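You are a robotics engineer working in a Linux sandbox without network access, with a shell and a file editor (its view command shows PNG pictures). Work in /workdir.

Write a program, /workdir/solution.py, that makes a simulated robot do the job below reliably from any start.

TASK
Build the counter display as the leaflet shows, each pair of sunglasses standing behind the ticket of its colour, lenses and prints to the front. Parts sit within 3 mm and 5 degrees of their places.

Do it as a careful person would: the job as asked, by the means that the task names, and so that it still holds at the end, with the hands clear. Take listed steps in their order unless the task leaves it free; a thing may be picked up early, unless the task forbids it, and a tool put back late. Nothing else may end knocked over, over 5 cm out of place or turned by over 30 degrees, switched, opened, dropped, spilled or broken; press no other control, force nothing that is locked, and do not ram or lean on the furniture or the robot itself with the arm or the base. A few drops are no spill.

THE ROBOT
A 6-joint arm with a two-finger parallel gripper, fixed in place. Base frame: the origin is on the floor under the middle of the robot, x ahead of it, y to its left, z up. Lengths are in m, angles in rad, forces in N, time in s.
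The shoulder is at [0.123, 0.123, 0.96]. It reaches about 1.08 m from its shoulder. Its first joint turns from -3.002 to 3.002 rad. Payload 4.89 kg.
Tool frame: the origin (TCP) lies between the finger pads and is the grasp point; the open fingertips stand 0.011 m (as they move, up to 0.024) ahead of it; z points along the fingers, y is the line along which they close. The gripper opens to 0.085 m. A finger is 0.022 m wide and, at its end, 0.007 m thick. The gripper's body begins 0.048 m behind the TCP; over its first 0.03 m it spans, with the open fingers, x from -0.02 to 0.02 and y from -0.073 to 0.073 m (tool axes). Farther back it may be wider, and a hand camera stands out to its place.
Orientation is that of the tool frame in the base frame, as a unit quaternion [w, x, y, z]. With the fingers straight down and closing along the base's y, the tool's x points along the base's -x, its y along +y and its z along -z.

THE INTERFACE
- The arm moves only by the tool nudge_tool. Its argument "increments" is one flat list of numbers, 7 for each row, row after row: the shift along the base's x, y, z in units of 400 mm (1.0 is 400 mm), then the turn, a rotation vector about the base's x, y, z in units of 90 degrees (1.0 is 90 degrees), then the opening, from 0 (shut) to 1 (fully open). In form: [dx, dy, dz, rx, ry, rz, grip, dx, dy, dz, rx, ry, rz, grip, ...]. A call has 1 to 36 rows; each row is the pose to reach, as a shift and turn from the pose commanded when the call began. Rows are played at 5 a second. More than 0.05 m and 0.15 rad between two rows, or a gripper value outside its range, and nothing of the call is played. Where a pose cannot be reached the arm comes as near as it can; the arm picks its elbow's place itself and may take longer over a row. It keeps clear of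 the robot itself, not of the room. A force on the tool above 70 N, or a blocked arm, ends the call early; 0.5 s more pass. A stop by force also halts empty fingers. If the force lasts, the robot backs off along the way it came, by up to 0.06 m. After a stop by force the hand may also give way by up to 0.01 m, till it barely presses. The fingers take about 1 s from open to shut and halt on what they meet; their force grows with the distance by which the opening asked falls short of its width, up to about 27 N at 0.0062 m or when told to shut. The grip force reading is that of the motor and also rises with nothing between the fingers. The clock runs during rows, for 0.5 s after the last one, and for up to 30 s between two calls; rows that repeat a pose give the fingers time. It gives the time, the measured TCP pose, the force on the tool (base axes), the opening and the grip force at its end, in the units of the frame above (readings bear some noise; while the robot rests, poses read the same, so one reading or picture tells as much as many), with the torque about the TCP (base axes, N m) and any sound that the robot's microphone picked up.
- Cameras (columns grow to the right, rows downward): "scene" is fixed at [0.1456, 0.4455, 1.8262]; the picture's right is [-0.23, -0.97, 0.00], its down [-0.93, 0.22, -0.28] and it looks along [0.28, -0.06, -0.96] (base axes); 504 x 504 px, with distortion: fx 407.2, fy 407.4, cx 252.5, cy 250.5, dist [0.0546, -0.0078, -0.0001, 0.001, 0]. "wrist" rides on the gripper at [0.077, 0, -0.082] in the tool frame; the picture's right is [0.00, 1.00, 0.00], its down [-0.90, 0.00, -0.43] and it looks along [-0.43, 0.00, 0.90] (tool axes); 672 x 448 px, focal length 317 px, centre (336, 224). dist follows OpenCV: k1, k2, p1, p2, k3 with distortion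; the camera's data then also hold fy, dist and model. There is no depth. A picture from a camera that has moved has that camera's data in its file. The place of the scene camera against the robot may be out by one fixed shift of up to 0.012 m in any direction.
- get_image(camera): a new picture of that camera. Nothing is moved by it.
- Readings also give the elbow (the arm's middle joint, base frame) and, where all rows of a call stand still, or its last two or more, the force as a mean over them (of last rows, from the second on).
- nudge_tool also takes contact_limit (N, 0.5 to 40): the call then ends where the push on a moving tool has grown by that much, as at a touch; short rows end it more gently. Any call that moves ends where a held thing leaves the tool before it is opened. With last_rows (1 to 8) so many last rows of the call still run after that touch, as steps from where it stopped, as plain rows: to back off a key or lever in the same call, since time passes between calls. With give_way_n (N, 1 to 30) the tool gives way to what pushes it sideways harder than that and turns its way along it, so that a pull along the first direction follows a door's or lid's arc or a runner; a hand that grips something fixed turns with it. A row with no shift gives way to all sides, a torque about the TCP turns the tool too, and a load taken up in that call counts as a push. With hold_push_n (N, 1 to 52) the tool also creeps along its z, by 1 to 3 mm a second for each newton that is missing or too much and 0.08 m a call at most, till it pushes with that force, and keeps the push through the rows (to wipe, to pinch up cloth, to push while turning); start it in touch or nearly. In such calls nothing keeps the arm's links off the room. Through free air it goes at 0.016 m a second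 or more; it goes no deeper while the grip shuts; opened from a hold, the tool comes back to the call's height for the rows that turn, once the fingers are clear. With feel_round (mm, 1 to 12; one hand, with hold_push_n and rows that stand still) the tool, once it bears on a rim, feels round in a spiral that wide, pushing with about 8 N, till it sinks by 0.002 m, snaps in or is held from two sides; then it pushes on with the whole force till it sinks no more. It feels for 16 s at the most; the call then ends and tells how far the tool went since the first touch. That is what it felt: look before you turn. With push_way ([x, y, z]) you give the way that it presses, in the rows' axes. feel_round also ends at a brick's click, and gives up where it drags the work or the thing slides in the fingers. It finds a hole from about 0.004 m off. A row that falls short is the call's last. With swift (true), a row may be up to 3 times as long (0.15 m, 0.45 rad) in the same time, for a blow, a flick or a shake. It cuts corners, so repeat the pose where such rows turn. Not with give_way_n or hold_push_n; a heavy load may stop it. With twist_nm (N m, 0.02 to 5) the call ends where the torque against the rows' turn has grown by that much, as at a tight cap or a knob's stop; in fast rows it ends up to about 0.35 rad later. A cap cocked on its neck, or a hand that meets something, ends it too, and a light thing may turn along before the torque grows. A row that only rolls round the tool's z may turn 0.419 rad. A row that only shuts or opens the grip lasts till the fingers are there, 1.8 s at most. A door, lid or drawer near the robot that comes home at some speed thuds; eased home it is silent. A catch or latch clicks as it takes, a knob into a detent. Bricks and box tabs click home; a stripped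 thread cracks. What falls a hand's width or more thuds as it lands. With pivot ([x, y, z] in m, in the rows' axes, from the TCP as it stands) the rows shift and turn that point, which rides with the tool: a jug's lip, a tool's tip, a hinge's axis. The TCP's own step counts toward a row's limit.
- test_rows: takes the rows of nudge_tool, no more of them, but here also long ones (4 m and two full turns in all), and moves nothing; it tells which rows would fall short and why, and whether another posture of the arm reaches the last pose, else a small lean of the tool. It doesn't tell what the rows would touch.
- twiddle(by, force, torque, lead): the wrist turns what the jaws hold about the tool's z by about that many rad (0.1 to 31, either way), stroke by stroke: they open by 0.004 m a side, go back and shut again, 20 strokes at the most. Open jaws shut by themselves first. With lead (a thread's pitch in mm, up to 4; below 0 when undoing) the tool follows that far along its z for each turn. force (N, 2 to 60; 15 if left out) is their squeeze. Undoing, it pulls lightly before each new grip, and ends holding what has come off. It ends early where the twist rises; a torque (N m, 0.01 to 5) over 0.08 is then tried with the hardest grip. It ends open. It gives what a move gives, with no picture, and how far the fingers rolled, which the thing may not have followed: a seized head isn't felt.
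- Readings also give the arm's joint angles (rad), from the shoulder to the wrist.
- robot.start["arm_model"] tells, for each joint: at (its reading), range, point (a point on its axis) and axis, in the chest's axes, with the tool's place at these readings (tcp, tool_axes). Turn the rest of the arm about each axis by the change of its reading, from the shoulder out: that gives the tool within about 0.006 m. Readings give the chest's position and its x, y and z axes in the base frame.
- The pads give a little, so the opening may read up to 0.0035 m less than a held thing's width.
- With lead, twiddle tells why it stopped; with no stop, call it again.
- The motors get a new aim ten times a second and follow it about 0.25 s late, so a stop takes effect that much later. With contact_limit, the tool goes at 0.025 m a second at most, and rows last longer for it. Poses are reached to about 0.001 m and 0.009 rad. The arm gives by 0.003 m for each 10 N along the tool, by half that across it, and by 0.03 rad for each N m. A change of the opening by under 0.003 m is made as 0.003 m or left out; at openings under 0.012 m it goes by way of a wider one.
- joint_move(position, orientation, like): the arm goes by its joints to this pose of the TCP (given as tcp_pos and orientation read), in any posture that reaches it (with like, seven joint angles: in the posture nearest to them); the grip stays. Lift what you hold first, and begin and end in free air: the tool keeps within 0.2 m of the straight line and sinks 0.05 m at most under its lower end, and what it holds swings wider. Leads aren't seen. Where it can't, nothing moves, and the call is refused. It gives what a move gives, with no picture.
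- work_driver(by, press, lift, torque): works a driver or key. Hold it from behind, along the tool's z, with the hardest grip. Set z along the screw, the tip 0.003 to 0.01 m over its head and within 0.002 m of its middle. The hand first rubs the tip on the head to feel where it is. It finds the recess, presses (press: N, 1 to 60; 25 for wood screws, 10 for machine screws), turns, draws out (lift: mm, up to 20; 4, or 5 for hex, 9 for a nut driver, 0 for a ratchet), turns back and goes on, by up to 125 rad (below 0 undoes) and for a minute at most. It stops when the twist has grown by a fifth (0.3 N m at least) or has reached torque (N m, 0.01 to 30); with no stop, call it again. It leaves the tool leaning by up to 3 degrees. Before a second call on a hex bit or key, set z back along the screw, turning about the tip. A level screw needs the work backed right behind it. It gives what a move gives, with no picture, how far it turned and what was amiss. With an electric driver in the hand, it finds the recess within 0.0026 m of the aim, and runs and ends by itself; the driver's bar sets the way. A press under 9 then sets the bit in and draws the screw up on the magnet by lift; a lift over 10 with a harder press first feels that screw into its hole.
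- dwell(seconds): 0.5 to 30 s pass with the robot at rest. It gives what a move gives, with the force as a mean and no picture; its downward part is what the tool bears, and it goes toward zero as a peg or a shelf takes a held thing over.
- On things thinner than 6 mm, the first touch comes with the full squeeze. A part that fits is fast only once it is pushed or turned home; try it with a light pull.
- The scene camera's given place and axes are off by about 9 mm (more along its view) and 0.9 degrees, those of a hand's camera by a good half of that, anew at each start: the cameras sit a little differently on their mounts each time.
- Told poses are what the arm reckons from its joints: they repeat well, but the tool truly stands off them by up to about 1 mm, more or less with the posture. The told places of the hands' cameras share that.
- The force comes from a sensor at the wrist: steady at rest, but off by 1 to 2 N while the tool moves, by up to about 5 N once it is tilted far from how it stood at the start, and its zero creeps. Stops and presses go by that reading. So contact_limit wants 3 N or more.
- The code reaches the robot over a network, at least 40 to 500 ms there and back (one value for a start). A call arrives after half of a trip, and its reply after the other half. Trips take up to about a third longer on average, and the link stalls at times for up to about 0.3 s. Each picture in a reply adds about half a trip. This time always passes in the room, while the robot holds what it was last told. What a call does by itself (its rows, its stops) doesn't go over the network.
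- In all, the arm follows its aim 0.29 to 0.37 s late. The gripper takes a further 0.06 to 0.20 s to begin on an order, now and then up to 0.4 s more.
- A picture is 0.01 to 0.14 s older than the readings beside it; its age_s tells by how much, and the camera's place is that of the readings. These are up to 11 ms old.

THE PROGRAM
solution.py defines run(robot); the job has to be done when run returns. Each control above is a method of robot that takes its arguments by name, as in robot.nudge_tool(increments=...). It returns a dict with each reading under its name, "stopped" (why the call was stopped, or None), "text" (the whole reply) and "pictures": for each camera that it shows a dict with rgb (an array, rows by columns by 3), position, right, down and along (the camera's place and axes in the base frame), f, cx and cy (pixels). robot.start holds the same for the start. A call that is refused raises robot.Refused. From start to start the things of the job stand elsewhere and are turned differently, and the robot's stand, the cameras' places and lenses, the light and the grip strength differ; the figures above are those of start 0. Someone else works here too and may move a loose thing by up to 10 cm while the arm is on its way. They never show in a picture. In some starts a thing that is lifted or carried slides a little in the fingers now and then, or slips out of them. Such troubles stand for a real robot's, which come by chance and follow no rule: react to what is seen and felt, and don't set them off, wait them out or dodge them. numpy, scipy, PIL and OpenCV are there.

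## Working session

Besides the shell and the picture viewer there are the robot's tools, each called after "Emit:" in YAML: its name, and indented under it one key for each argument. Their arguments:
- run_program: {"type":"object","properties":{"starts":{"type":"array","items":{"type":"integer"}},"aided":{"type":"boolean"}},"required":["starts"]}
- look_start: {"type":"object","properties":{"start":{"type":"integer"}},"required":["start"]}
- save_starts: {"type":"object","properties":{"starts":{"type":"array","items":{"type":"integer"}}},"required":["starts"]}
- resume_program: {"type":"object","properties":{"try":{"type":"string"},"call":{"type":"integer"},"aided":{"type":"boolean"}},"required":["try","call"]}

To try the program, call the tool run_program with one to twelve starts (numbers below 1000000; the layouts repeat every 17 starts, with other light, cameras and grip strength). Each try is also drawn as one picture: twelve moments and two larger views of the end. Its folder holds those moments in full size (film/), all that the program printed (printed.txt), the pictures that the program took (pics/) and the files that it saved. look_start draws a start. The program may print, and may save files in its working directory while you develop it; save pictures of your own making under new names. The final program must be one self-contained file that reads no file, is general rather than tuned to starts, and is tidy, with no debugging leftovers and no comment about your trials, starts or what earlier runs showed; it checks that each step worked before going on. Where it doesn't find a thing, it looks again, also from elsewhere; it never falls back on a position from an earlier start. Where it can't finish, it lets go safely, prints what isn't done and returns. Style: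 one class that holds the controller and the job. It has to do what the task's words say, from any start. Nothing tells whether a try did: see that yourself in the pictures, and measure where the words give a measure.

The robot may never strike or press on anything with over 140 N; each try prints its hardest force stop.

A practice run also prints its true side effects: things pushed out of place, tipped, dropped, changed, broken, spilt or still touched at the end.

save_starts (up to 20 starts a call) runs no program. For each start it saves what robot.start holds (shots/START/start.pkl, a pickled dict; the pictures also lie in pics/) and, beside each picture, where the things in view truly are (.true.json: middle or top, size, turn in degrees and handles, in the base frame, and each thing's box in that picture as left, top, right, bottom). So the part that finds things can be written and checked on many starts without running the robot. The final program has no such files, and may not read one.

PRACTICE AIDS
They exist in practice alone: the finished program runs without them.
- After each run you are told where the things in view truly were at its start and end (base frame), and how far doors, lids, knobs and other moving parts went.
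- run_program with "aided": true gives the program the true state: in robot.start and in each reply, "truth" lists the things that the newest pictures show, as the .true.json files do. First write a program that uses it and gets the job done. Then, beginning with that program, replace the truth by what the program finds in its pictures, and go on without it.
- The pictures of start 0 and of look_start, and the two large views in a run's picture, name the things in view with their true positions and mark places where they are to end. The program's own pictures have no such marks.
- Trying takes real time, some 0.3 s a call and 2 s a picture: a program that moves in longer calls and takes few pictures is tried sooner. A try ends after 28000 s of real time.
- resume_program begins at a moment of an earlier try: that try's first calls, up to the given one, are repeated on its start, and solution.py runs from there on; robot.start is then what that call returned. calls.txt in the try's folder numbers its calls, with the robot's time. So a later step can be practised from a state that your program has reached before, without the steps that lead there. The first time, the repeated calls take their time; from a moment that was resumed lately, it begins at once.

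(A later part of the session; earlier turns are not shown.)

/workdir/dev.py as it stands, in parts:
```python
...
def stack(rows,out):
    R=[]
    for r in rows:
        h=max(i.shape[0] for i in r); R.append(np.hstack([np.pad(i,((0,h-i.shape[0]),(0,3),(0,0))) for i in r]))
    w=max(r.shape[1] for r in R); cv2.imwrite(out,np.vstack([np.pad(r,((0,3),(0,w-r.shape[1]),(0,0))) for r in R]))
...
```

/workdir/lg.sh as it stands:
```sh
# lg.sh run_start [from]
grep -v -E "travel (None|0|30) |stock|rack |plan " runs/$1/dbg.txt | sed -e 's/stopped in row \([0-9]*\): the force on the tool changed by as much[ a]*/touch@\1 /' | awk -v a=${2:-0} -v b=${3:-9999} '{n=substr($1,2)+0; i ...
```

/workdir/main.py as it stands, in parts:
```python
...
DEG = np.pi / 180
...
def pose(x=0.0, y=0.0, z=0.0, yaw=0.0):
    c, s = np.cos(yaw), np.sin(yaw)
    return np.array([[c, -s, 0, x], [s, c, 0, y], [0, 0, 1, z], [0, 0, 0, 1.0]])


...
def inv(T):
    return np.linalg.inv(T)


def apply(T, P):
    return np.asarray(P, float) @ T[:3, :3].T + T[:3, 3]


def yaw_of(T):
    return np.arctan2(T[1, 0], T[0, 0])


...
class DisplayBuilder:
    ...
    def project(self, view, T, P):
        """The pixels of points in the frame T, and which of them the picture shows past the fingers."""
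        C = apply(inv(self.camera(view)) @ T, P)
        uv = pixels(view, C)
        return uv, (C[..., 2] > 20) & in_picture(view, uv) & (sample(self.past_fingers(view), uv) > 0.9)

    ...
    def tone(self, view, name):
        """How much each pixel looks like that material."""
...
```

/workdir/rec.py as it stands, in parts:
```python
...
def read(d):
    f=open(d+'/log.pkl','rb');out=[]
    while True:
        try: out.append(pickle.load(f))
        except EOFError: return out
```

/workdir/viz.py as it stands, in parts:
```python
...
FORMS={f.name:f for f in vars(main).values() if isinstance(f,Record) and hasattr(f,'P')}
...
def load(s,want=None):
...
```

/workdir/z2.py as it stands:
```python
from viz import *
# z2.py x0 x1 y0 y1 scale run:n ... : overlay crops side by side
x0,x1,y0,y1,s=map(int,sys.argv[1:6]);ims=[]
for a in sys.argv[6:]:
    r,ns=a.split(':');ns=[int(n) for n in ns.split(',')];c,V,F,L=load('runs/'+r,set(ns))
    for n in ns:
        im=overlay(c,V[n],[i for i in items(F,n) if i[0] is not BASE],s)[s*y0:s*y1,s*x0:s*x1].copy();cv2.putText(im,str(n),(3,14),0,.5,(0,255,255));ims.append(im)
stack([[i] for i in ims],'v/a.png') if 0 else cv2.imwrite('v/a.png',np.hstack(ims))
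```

View /workdir/start0/pics/000_scene.png

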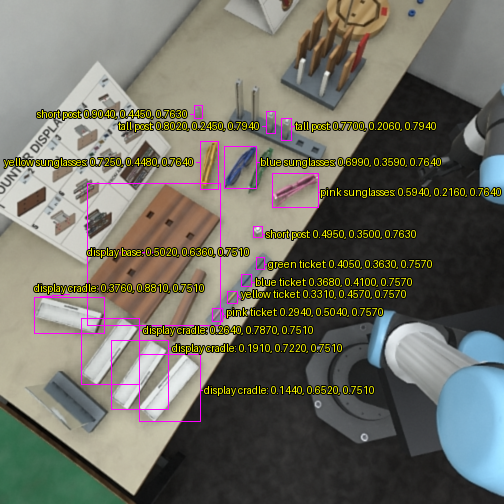

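```bash
cd /workdir && ls runs | tail -20; python3 sm.py 017; ls runs/017_start38; cat runs/017_start38/printed.txt | head -50; cat rec.py q1.py z1.py
```

```text
011_start41
011_start42
012_start36
012_start40
012_start41
012_start42
013_start36
014_start36
015_start42
016_start40
016_start41
016_start42
017_start34
017_start35
017_start36
017_start37
017_start38
017_start39
017_start42
017_start45
== 017_start34 Not done: not found: green sunglasses
  truth n=11 short post [ 115. -147.   -6.] yaw-23 tilt0; display cradle [-190.   -4.  -42.] yaw1 tilt0; blue ticket [ -16. -171.  -52.] yaw-6 tilt0; blue sunglasses [250.   6. -58.] yaw-1 tilt0; yellow ticket [ -76. -165.  -52.] yaw-6 tilt0; yellow sunglasses [205.  86. -58.] yaw22 tilt0; tall post [405. -72.   0.] yaw7 tilt0; pink ticket [  35. -159.  -52.] yaw-6 tilt0; pink sunglasses [ 281. -168.  -58.] yaw152 tilt0; display cradle [-178.   70.  -92.] yaw109 tilt0; green ticket [  43. -177.  -52.] yaw-6 tilt0
== 017_start35 Not done: the cradle cannot be drawn within reach
   ins  | #49 draw 25.5 10 -1
  #100 mirror ins  | #108 SETBACK the fingers met something on their way round the mirror
  #108 mirror ins  | #115 SETBACK the fingers met something on their way round the mirror
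  #162 tall post ins 13 0 | 
  #317 cradle ins  | #319 SETBACK the cradle cannot be drawn within reach
  #319 cradle ins  | #321 SETBACK the cradle cannot be drawn within reach
  #321 cradle ins  | #323 SETBACK the cradle cannot be drawn within reach
  truth n=14 blue ticket [   8. -117.  -52.] yaw10 tilt0; blue sunglasses [243.  55. -58.] yaw4 tilt0; display cradle [-324.  138.  -92.] yaw16 tilt0; yellow ticket [ -51. -127.  -52.] yaw10 tilt0; yellow sunglasses [ 255.   84. -108.] yaw33 tilt0; pink ticket [  60. -137.  -52.] yaw10 tilt0; pink sunglasses [ 210. -162.  -58.] yaw1 tilt0; green ticket [  67. -107.  -52.] yaw10 tilt0
== 017_start36 lost tall post | lost ticket | Not done: the ticket did not go into its seat
   ins  | #35 draw 42.9 10 -1
  #67 upright ins 1 | #76 slid x0.1 z22.2 r-0 g0.97
  #90 mirror ins 1 | #123 placed mirror 0.86 303 [0.13 2.34 0.22] [0.23 -0.10 0.05]
  #123 header ins 1 | #149 placed header 0.92 226 [1.76 1.80 0.19] [0.07 -0.06 -0.17]
  #149 tall post ins 0 | #151 moved? short post None 0.45 179 ()
  #172 tall post ins  | #174 moved? short post None 0.41 184 () | #180 SETBACK the tall post left the fingers | #180 NOTE lost at [803.0 307.7 787.4]
  #230 cradle ins 0 | #241 slid x-0.5 z1.6 r3 g0.90
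  #292 ticket blue ins  | #302 SETBACK the ticket left the fingers | #302 NOTE lost at [395.4 454.6 771.0]
  #306 ticket yellow ins 4 5 5 5 6 4 5 4 4 | #326 slidJ x-1.2 z-2.9 r13 g0.87 | #431 SETBACK the ticket did not go into its seat
  truth n=14 blue ticket [  74. -135.  -52.] yaw2 tilt0; blue sunglasses [187.  30. -58.] yaw-8 tilt0; yellow ticket [-1.  0. 20.] yaw-1 tilt13; yellow sunglasses [ 200.   78. -108.] yaw-11 tilt0; pink sunglasses [ 159. -185.  -58.] yaw-35 tilt0; tall post [306. -85.   0.] yaw-5 tilt6; green ticket [ -37. -133.  -52.] yaw2 tilt0; green sunglasses [187. -59. -58.] yaw-10 tilt0
== 017_start37 Not done: no grasp was found for the short post
  #49 upright ins 16 1 | 
  #174 tall post ins 1 | #187 slid x0.0 z2.1 r-0 g0.94
  #197 short post ins 14 14 1 | 
  #240 short post ins  | #242 moved? short post None 0.32 176 () | #244 SETBACK no grasp was found for the short post
  #244 short post ins  | #246 moved? short post None 0.44 176 () | #248 moved? short post None 0.45 176 () | #250 SETBACK no grasp was found for the short post
  #250 short post ins  | #252 SETBACK no grasp was found for the short post
  truth n=13 display cradle [-213.   34.  -42.] yaw3 tilt0; blue ticket [ -68. -154.  -52.] yaw2 tilt0; blue sunglasses [233.  28. -58.] yaw-4 tilt0; short post [289. 242.  -6.] yaw20 tilt0; yellow ticket [  42. -157.  -52.] yaw2 tilt0; yellow sunglasses [ 208.   46. -108.] yaw-2 tilt0; pink ticket [ -18. -159.  -52.] yaw2 tilt0; pink sunglasses [ 207. -144.  -58.] yaw38 tilt0; display cradle [-193.  102.  -92.] yaw-101 tilt0; green ticket [  -8. -151.  -52.] yaw2 tilt0
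== 017_start38 
   ins  | #49 draw 30.0 10 -1
  #80 upright ins -0 | #103 placed upright 0.54 120 [0.01 -0.50 0.05] [0.05 0.02 0.00]
  #125 header ins 2 | #150 placed header 1.00 207 [2.32 -0.33 0.25] [0.01 -0.06 -0.16]
  #195 short post ins 14 16 16 2 | #216 slidJ x0.9 z-2.6 r-2 g0.97
  #406 ticket pink ins 5 2 | 
  truth n=15 
== 017_start39 
  #89 mirror ins 8 | #112 placed mirror 0.58 294 [-1.46 -2.21 -0.00] [-0.53 -0.08 -0.05]
  #112 header ins 2 | #137 placed header 0.97 204 [3.33 1.49 0.93] [0.06 -0.09 -0.34]
  #137 tall post ins 14 1 | 
  #312 cradle ins -0 | #324 slid x-0.5 z0.2 r3 g0.83
  #333 ticket blue ins 5 1 | 
  truth n=15 blue sunglasses [-1.  2.  0.] yaw-1 tilt0; display cradle [-1.  2.  0.] yaw0 tilt0; pink ticket [0. 2. 0.] yaw-180 tilt0
== 017_start42 
  #169 short post ins 12 -0 | 
  #203 short post ins 13 -0 | 
  #322 ticket blue ins 2 | #333 slid x-0.3 z5.2 r0 g1.00 | #345 placed ticket 0.56 149 [-1.95 0.82 0.05] [0.05 -0.01 0.43]
  truth n=15 blue ticket [-2.  1.  3.] yaw1 tilt12
== 017_start45 Not done: not found: green sunglasses
  truth n=11 short post [-268.  -69.   -6.] yaw-33 tilt0; display cradle [199.  14. -92.] yaw175 tilt0; blue ticket [  62.  258. -102.] yaw173 tilt0; blue sunglasses [-244.   56. -108.] yaw172 tilt0; yellow ticket [ -48.  250. -102.] yaw173 tilt0; yellow sunglasses [-216.   51.  -58.] yaw-20 tilt0; tall post [-368.  107.    0.] yaw-3 tilt0; pink ticket [  11.  243. -102.] yaw173 tilt0; pink sunglasses [-170.  213. -108.] yaw-13 tilt0; display cradle [191. -44. -42.] yaw-23 tilt0; green ticket [   3.  264. -102.] yaw173 tilt0
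calls.txt
dbg.txt
film
film.png
fits.pkl
log.pkl
pics
printed.txt
solution.py
state.pkl
state103.pkl
state125.pkl
state150.pkl
state172.pkl
state195.pkl
state243.pkl
state265.pkl
state289.pkl
state312.pkl
state335.pkl
state359.pkl
state384.pkl
state406.pkl
state439.pkl
state465.pkl
state488.pkl
state49.pkl
state511.pkl
state533.pkl
state555.pkl
state57.pkl
state80.pkl
import pickle,sys
class Rec:
    def __init__(s,robot): s._r=robot; s.start=robot.start; s.Refused=robot.Refused; s.f=open('log.pkl','wb'); pickle.dump(('start',{},robot.start),s.f); s.n=0
    def __getattr__(s,name):
        def call(**kw):
            r=getattr(s._r,name)(**kw); s.n+=1; pickle.dump((name,kw,r),s.f); s.f.flush(); return r
        return call
def read(d):
    f=open(d+'/log.pkl','rb');out=[]
    while True:
        try: out.append(pickle.load(f))
        except EOFError: return out
from viz import *
import dbg
def restore(path):
    c=DisplayBuilder.__new__(DisplayBuilder);vars(c).update(dbg.load(path));return c
if __name__=='__main__':
    c=restore('runs/010_start36/state95.pkl');part=[t for t in c.things if t.form is MIRROR][0];seat=c.seats[2]
    print(c.radius(part.T),part.T)
    for cost,G,w in c.grasps(MIRROR)[:40]:
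        goal=c.base.T@seat.at
        print('%.1f'%cost,G[:3,3],'%.0f'%np.degrees(np.arccos(-G[2,2])),[ (round(float(c.posture(T).spare)),round(float(c.posture(T).roll),1)) for T in (part.T@G,raised(part.T@G,48),raised(goal@G,158),raised(goal@pose(yaw=np.pi)@G,158))],
          c.approach_cost(part.T@G,w+14,part,[part.on],48),[c.approach_cost(goal@pose(yaw=y)@G,w+7,part,[c.base],158) for y in (0,np.pi)])
from viz import *
# z1.py run x0 x1 y0 y1 scale percol n... : raw crops (rotated)
c,V,F,L=load('runs/'+sys.argv[1],{int(a) for a in sys.argv[8:]})
x0,x1,y0,y1=map(int,sys.argv[2:6]);s=float(sys.argv[6]);per=int(sys.argv[7]);ims=[]
for a in sys.argv[8:]:
    v=V[int(a)];im=np.clip(v.rgb[::-1,::-1,::-1]*min(2,215/np.percentile(v.rgb,97)),0,255).astype(np.uint8)[y0:y1,x0:x1]
    im=cv2.resize(im,None,fx=s,fy=s,interpolation=cv2.INTER_CUBIC);cv2.putText(im,a,(3,14),0,.5,(0,255,255));ims.append(im)
stack([ims[i:i+per] for i in range(0,len(ims),per)],'v/a.png')
```

```bash
cd /workdir && sh lg.sh 017_start36 306 335; echo; sh lg.sh 017_start42 322 345; for r in 016_start40 016_start41 016_start42 017_start38 017_start39 017_start42; do echo $r; awk '/=====/{t=($3=="ticket")} t&&/insert|held|placed|carrier/' runs/$r/dbg.txt | grep -E "insert" | cut -c1-120; done
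```

```text
#306 ===== ticket yellow [85.0 -81.5 57.0]
#310 lettering ticket yellow 0.10 True
#310 grasp 7.16 [0.00 0.00 39.4] 0.00 25.0
#312 pregrasp 0.98 147 [-0.29 0.48 0.06] [-0.08 -0.03 0.33]
#315 gripped 2.80 3.00 [-0.20 0.00 0.60] [0.31 0.06 -0.64]
#317 held ticket  (0.27 1.00 [-0.03 0.56 -0.41] 0.07) 
#319 held ticket  (0.20 0.92 [0.03 0.53 0.40] -0.03) 
#321 held ticket  (0.19 0.93 [0.04 0.65 0.31] -0.05) 
#321 base 0.98 174 [-1.17 -0.50 -0.04] 0.03
#321 carrier cradle 0.87 647 [0.35 0.42 0.15] [-0.43 -0.08 -0.38]
#323 align [-0.28 -0.10 -0.67]
#324   move touch@9 [0.32 -0.00 2.53] gap 2.80 F [-0.70 -0.60 0.90] ()
#324 insert (0 0) 4.03 [-0.70 -0.60 0.90] [0.25 0.21 4.03]
#326 held ticket J (0.16 1.00 [-0.13 0.66 0.39] -0.73) (0.28 0.87 [-1.19 0.68 -2.86] 13.2) SLID
#328 held ticket J (0.33 0.96 [0.13 0.20 -0.35] -0.07) 
#330 held ticket  (0.37 0.95 [-0.12 -0.02 0.24] -0.05) 
#332 held ticket  (0.37 0.97 [-0.11 -0.00 0.01] -0.05) 
#332 base 0.99 166 [0.47 0.56 0.12] -0.02
#332 carrier cradle 0.83 713 [0.25 1.05 0.43] [-0.43 -0.24 -0.36]
#334 align [-0.24 -0.66 0.19]
#335 align [-0.04 0.64 0.19]

#322 placed cradle 0.91 738 [0.20 0.79 0.30] [-0.02 -0.01 0.22]
#322 ===== ticket blue [-85.0 -81.5 57.0]
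#322 travel 70 0 1.53 [12.6 60.0]
#326 lettering ticket blue 0.07 False
#326 grasp 7.31 [0.00 0.00 39.4] 0.00 25.0
#328 pregrasp 0.71 146 [0.95 -0.57 0.02] [0.05 0.02 0.06]
#331 gripped 2.70 3.00 [0.90 0.70 0.20] [0.23 -0.27 0.35]
#333 held ticket  (0.17 0.80 [-0.03 0.16 -0.08] 0.00) (0.34 1.00 [-0.27 0.32 5.19] 0.02) SLID
#335 held ticket  (0.30 0.97 [-0.13 0.03 -0.17] -0.04) 
#337 held ticket  (0.26 0.91 [-0.09 0.04 -0.12] -0.04) 
#337 base 0.83 96 [0.37 -0.65 -0.03] -0.19
#337 carrier cradle 0.91 576 [-0.32 2.28 0.06] [-0.05 -0.10 0.29]
#339 align [-0.46 -0.34 0.23]
#340 align [0.04 0.16 -0.07]
#341 insert (0 0) 1.93 [0.80 0.30 0.60] [-0.01 -0.16 1.93]
#345 placed ticket 0.56 149 [-1.95 0.82 0.05] [0.05 -0.01 0.43]
#345 ===== ticket yellow [85.0 -81.5 57.0]
016_start40
#315 insert (0 0) 1.19 [-0.10 -0.10 0.70] [-0.27 -0.51 1.20]
#339 insert (0 0) 1.49 [0.10 0.20 0.80] [0.12 0.03 1.49]
#364 insert (0 0) 1.23 [-0.30 0.40 0.10] [-0.16 -0.07 1.24]
#387 insert (0 0) 1.69 [0.10 0.20 0.50] [0.05 0.32 1.69]
016_start41
#326 insert (0 0) 0.83 [0.20 -1.20 0.40] [0.64 -0.67 0.83]
#351 insert (0 0) 4.64 [0.00 -1.00 0.70] [-0.17 -0.26 4.64]
#365 insert (0 0) 5.27 [-0.30 -0.70 0.60] [0.35 -0.18 5.26]
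#372 insert (1.20 0) 5.17 [-0.30 -0.70 0.40] [0.82 -0.41 5.37]
#378 insert (-1.20 0) 4.47 [-0.10 -1.20 0.50] [-1.08 -1.49 4.70]
#384 insert (0 1.20) 5.27 [-0.10 -0.80 0.50] [-0.56 1.25 5.54]
#388 insert (0 -1.20) 1.57 [0.60 -0.70 0.30] [-0.48 -1.44 1.76]
#410 insert (0 0) 1.55 [0.30 -0.90 0.50] [0.03 -0.31 1.55]
#433 insert (0 0) 1.40 [0.10 -0.90 0.30] [-0.01 -0.42 1.40]
016_start42
017_start38
#380 insert (0 0) 0.76 [0.20 1.30 -0.60] [0.39 0.06 0.76]
#402 insert (0 0) 1.41 [0.10 1.10 -0.50] [-0.12 0.21 1.41]
#424 insert (0 0) 4.62 [-0.20 0.60 -0.30] [-0.48 0.25 4.62]
#435 insert (0 0) 1.80 [0.00 1.30 -0.60] [-0.20 0.21 1.80]
#461 insert (0 0) 1.13 [0.00 1.30 -0.60] [-0.12 0.02 1.13]
017_start39
#352 insert (0 0) 4.71 [0.00 0.00 0.40] [-0.43 0.56 4.71]
#365 insert (0 0) 1.25 [-0.10 0.30 -0.40] [0.22 -0.24 1.25]
#390 insert (0 0) 1.54 [-0.60 0.50 0.70] [0.20 -0.27 1.54]
#413 insert (0 0) 1.58 [0.20 0.80 0.60] [0.27 0.11 1.58]
#439 insert (0 0) 1.44 [0.20 0.70 -0.20] [0.21 -0.31 1.44]
017_start42
#341 insert (0 0) 1.93 [0.80 0.30 0.60] [-0.01 -0.16 1.93]
#363 insert (0 0) 1.86 [0.70 0.10 -0.20] [-0.21 0.08 1.86]
#385 insert (0 0) 1.73 [1.10 0.30 -0.10] [-0.15 -0.22 1.73]
#408 insert (0 0) 0.95 [0.90 0.40 0.50] [0.31 0.27 0.95]
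```

```bash
cd /workdir && python3 z2.py 270 400 190 330 4 017_start36:321,326,328,332 && cp v/a.png v/b.png && python3 z1.py 017_start42 250 420 160 330 3 1 337 342 345 && cat > tr.py <<'E'
# tr.py run name n... : truth of things whose name contains 'name', in the base's frame
import sys,rec,numpy as np
from main import pose,apply,inv,DEG
np.set_printoptions(suppress=True,precision=1)
L=rec.read('runs/'+sys.argv[1]);B=None;want=set(map(int,sys.argv[3:]))
for n,(a,k,r) in enumerate(L):
    tr=r.get('truth') or [];tr=tr['things'] if isinstance(tr,dict) else tr
    for t in tr:
        if 'display base' in t['name']: B=pose(t['centre'][0]*1000,t['centre'][1]*1000,740,t['yaw']*DEG);by=t['yaw']
    if n in want:
        for t in tr:
            if any(x in t['name'] for x in sys.argv[2].split(',')):
                p=apply(inv(B),np.array(t['centre'])*1000)
                print(n,t['name'],p,'yaw %.1f'%((t['yaw']-by+180)%360-180),'tilt',t.get('tilt',0))
E
python3 tr.py 017_start36 yellow\ ticket,cradle 321 326 332 | grep -v " -[12][0-9][0-9]\." ; python3 tr.py 017_start42 blue\ ticket,cradle 337 342 345
```

```text
321 display cradle [-84.8 -60.7  53. ] yaw 0.0 tilt 0
321 display cradle [ 85.5 -61.4  53. ] yaw 0.0 tilt 0
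321 display cradle [-301.    24.2   11. ] yaw -23.0 tilt 0
321 display cradle [-84.9  11.  103. ] yaw 0.0 tilt 0
326 display cradle [-84.8 -60.7  53. ] yaw 0.0 tilt 0
326 display cradle [ 85.6 -60.   53. ] yaw 0.0 tilt 0
326 yellow ticket [ 85.2 -81.3  80. ] yaw 0.0 tilt 0
326 display cradle [-301.    24.2   11. ] yaw -23.0 tilt 0
326 display cradle [-84.9  11.  103. ] yaw 0.0 tilt 0
332 display cradle [-84.8 -60.7  53. ] yaw 0.0 tilt 0
332 display cradle [ 85.6 -60.   53. ] yaw 0.0 tilt 0
332 display cradle [-301.    24.2   11. ] yaw -23.0 tilt 0
332 display cradle [-84.9  11.  103. ] yaw 0.0 tilt 0
337 display cradle [ 83.8 -62.1  53. ] yaw 0.0 tilt 0
337 blue ticket [ -87.  -103.9   88. ] yaw 0.0 tilt 0
337 display cradle [ 85.7  10.2 103. ] yaw 0.0 tilt 0
337 display cradle [-85.4 -61.4  53. ] yaw 0.0 tilt 0
337 display cradle [-84.9  11.1 103. ] yaw 0.0 tilt 0
342 display cradle [ 83.8 -62.1  53. ] yaw 0.0 tilt 0
342 blue ticket [-88.1 -80.3  75. ] yaw 0.0 tilt 0
342 display cradle [ 85.7  10.2 103. ] yaw 0.0 tilt 0
342 display cradle [-85.4 -61.4  53. ] yaw 0.0 tilt 4
342 display cradle [-84.9  11.1 103. ] yaw 0.0 tilt 0
345 display cradle [ 83.8 -62.1  53. ] yaw 0.0 tilt 0
345 blue ticket [-87.  -83.3  71. ] yaw 2.0 tilt 15
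345 display cradle [ 85.7  10.2 103. ] yaw 0.0 tilt 0
345 display cradle [-85.4 -61.4  53. ] yaw 0.0 tilt 4
345 display cradle [-84.9  11.1 103. ] yaw 0.0 tilt 0
```

View /workdir/v/b.png

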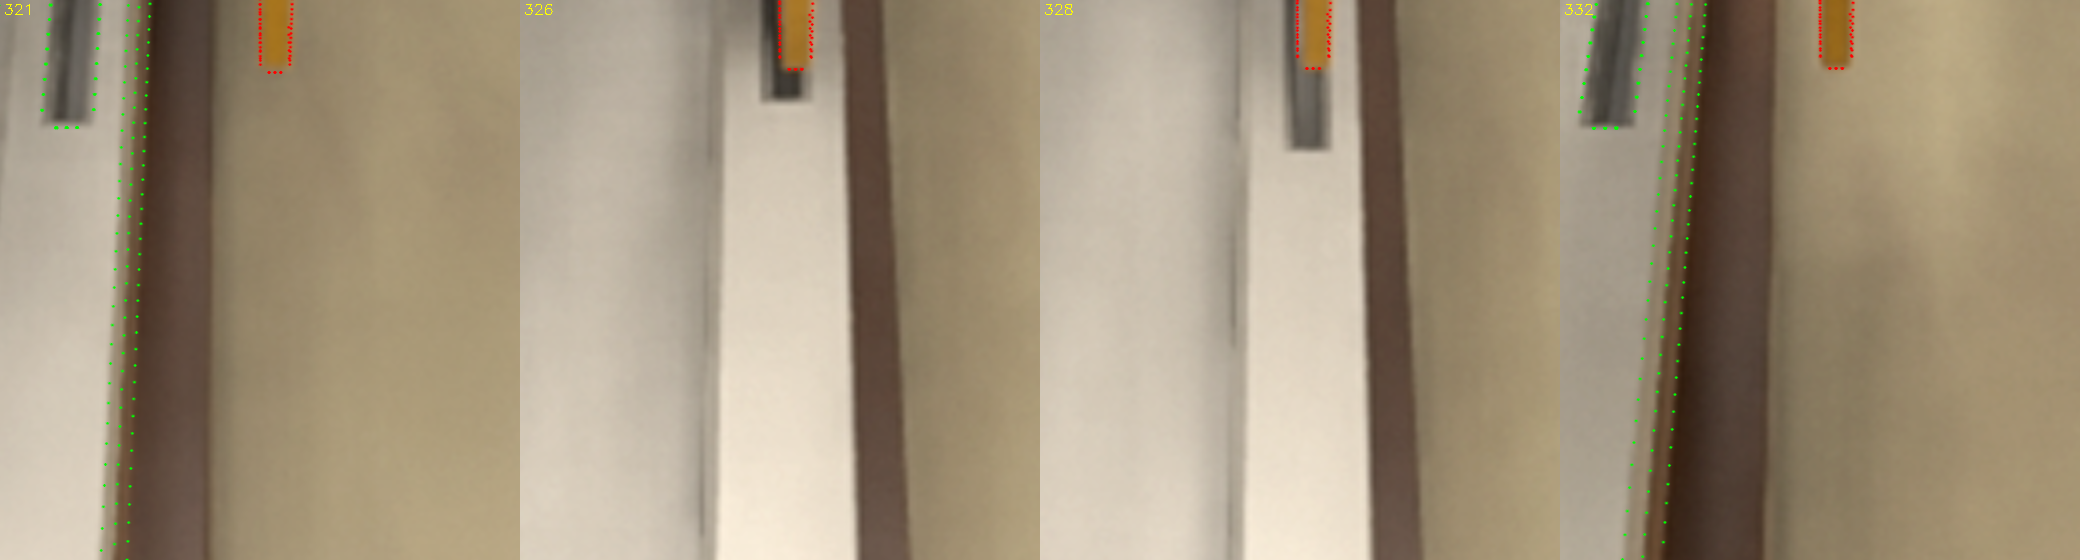

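View /workdir/v/a.png

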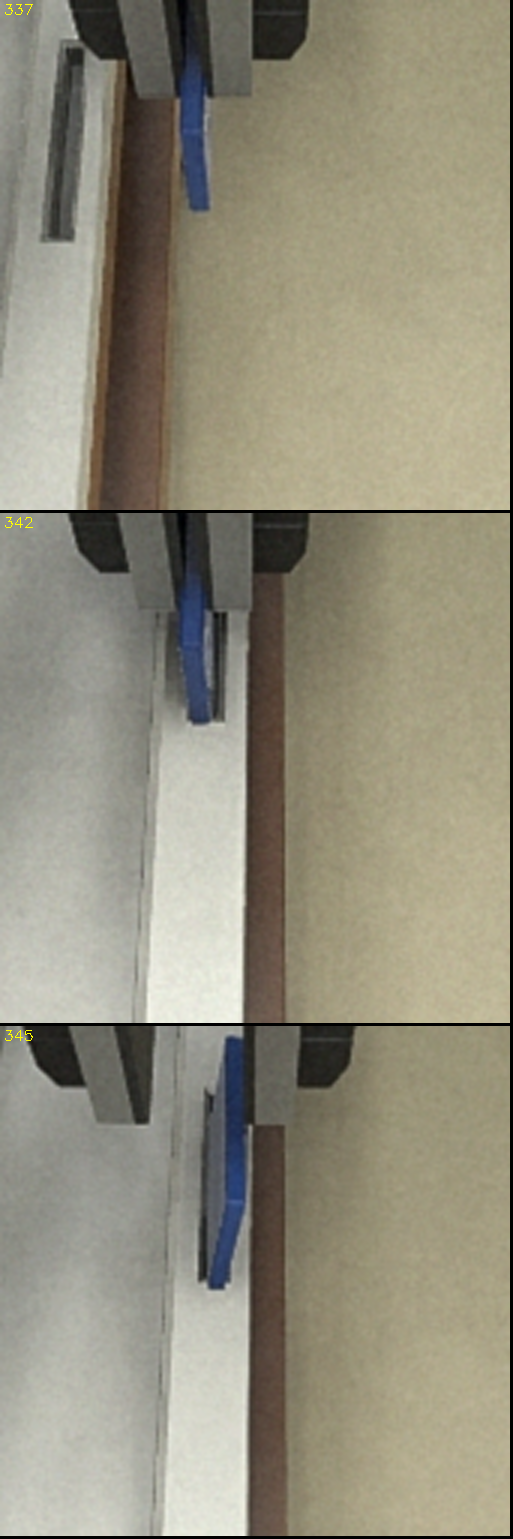

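```bash
cd /workdir && cat > te.py <<'E'
# te.py run form : fit minus truth for every logged fit of that form (in the fit's own frame)
from viz import *
d='runs/'+sys.argv[1];L=rec.read(d);F=[];f=open(d+'/fits.pkl','rb')
try:
    while True: F.append(pickle.load(f))
except EOFError: pass
lo,hi=(int(sys.argv[3]),int(sys.argv[4])) if len(sys.argv)>3 else (0,9999)
for f in F:
    if sys.argv[2] in f['form'] and lo<=f['n']<=hi:
        tr=L[f['n']][2].get('truth') or [];tr=tr['things'] if isinstance(tr,dict) else tr
        form=FORMS[f['form']];mid=apply(f['T'],(form.boxes[:,0].min(0)+form.boxes[:,1].max(0))/2)
        c=[(np.linalg.norm(np.array(t['centre'])*1000-mid),i) for i,t in enumerate(tr) if sys.argv[2] in t['name']]
        if c and min(c)[0]<30:
            t=tr[min(c)[1]];print(f['n'],t['name'],'g%.2f'%f['good'],f['count'],f['T'][:3,:3].T@(mid-np.array(t['centre'])*1000),'yaw %.1f'%((np.degrees(yaw_of(f['T']))-t['yaw']+90)%180-90),'tilt %.1f/%s'%(np.degrees(np.arccos(min(1,f['T'][2,2]))),t.get('tilt',0)))
E
python3 te.py 017_start42 ticket 322 420; python3 viz.py runs/017_start42 5 1 324:ticket 328:ticket 333:ticket
```

```text
324 blue ticket g1.00 90 [-2.05  1.94  0.79] yaw -0.5 tilt 4.6/0
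328 blue ticket g0.71 146 [ 3.   -2.52  0.81] yaw -0.4 tilt 4.7/0
333 blue ticket g1.00 90 [ 2.4  -0.33 -4.65] yaw -0.4 tilt 4.7/5
335 blue ticket g0.97 90 [ 2.84 -0.49 -4.32] yaw -0.2 tilt 0.3/0
337 blue ticket g0.91 90 [ 2.25  0.14 -4.09] yaw -0.2 tilt 0.2/0
345 blue ticket g0.56 149 [ 0.29  1.18 -2.24] yaw -1.8 tilt 0.1/15
347 yellow ticket g1.00 90 [-0.87 -1.03  0.09] yaw 0.0 tilt 4.7/0
351 yellow ticket g0.94 147 [0.79 1.14 0.06] yaw 0.7 tilt 4.7/0
356 yellow ticket g0.98 90 [ 0.91 -0.03  0.03] yaw -0.3 tilt 4.9/5
358 yellow ticket g0.96 90 [ 1.35 -0.6  -0.09] yaw -0.2 tilt 0.4/1
360 yellow ticket g0.99 90 [ 1.12 -0.42 -0.39] yaw -0.2 tilt 0.3/0
367 yellow ticket g0.79 151 [ 0.08 -0.61 -0.41] yaw 0.2 tilt 0.0/0
369 pink ticket g1.00 90 [-1.15 -0.7  -0.11] yaw 0.2 tilt 2.2/0
373 pink ticket g0.97 145 [ 0.89  0.7  -0.16] yaw 1.0 tilt 2.1/0
378 pink ticket g0.84 90 [ 0.94 -0.39  0.06] yaw -0.1 tilt 1.9/2
380 pink ticket g0.92 90 [ 0.57 -0.21 -0.08] yaw -0.2 tilt 0.2/0
382 pink ticket g0.91 90 [ 0.49 -0.94 -0.01] yaw -0.2 tilt 0.2/0
389 pink ticket g0.87 151 [ 0.09 -1.1   0.  ] yaw 0.6 tilt 0.2/0
392 green ticket g0.90 90 [-1.96  1.57 -0.15] yaw -0.0 tilt 6.1/0
396 green ticket g0.69 153 [ 0.77 -1.94 -0.17] yaw 2.1 tilt 6.2/0
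401 green ticket g1.00 87 [ 0.52 -0.68 -0.  ] yaw 0.4 tilt 6.1/6
403 green ticket g0.92 88 [ 0.21 -0.17  0.02] yaw -0.3 tilt 0.3/1
405 green ticket g1.00 87 [ 0.92 -0.44 -0.09] yaw -0.3 tilt 0.3/0
412 green ticket g0.98 149 [-0.09 -0.32 -0.14] yaw 0.1 tilt 0.1/0
```

View /workdir/v/a.png

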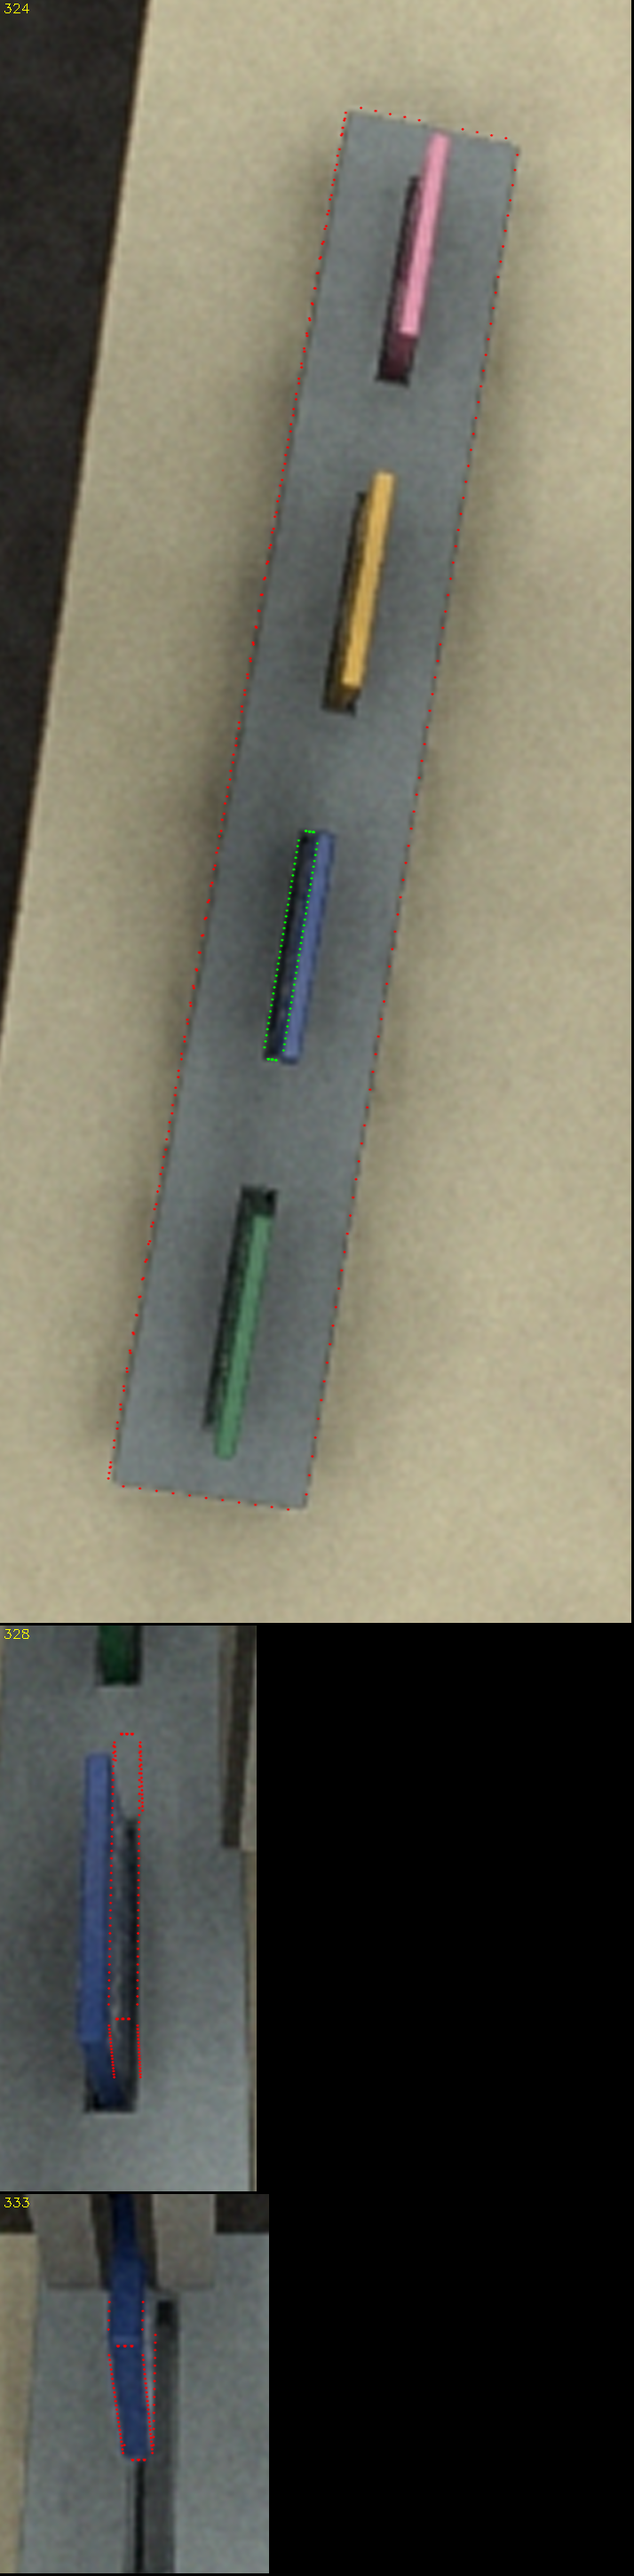

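```bash
cd /workdir && cat > t6.py <<'E'
from viz import *
import re
rows=[]
for r in sys.argv[1:]:
    ns=[(int(l.split()[0][1:]),l.split()[3]) for l in open('runs/'+r+'/dbg.txt') if 'lettering ticket' in l][:4]
    c,V,F,L=load('runs/'+r,{n for n,_ in ns}|{n+2 for n,_ in ns});row=[]
    for n,col in ns:
        T=[f for f in F if f['form']=='ticket' and f['n']<=n][-1]['T']
        ims=[]
        for m in (n,n+2):
            if m not in V: continue
            v=V[m];u=c.project(v,T,[(0,0,14)])[0][0].astype(int);a=np.maximum(u-(45,55),0)
            im=np.clip(v.rgb[...,::-1]*min(2,215/np.percentile(v.rgb,97)),0,255)[a[1]:a[1]+110,a[0]:a[0]+90]
            t=np.repeat(c.tone(v,col)[...,None]*255,3,2)[a[1]:a[1]+110,a[0]:a[0]+90]
            ims.append(np.hstack([im[::-1,::-1],t[::-1,::-1]]))
        row.append(cv2.resize(np.hstack(ims).astype(np.uint8),None,fx=1.4,fy=1.4,interpolation=cv2.INTER_CUBIC))
    rows.append(row)
stack(list(map(list,zip(*rows))),'v/a.png')
E
cat dev.py | grep -A12 "def stack"; python3 t6.py 017_start42 017_start39 017_start38 016_start40
```

```text
def stack(rows,out):
    R=[]
    for r in rows:
        h=max(i.shape[0] for i in r); R.append(np.hstack([np.pad(i,((0,h-i.shape[0]),(0,3),(0,0))) for i in r]))
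    w=max(r.shape[1] for r in R); cv2.imwrite(out,np.vstack([np.pad(r,((0,3),(0,w-r.shape[1]),(0,0))) for r in R]))
def tri(obs,eye):
    A=np.zeros((3,3));b=np.zeros(3)
    for v,(x,y) in obs:   # pixel in the picture turned by 180 degrees
        cam=v.tool@eye;d=cam[:3,:3]@np.r_[(np.array([671-x,447-y])-v.c)/v.f,1];d/=np.linalg.norm(d);M=np.eye(3)-np.outer(d,d);A+=M;b+=M@cam[:3,3]
    return np.linalg.solve(A,b)
```

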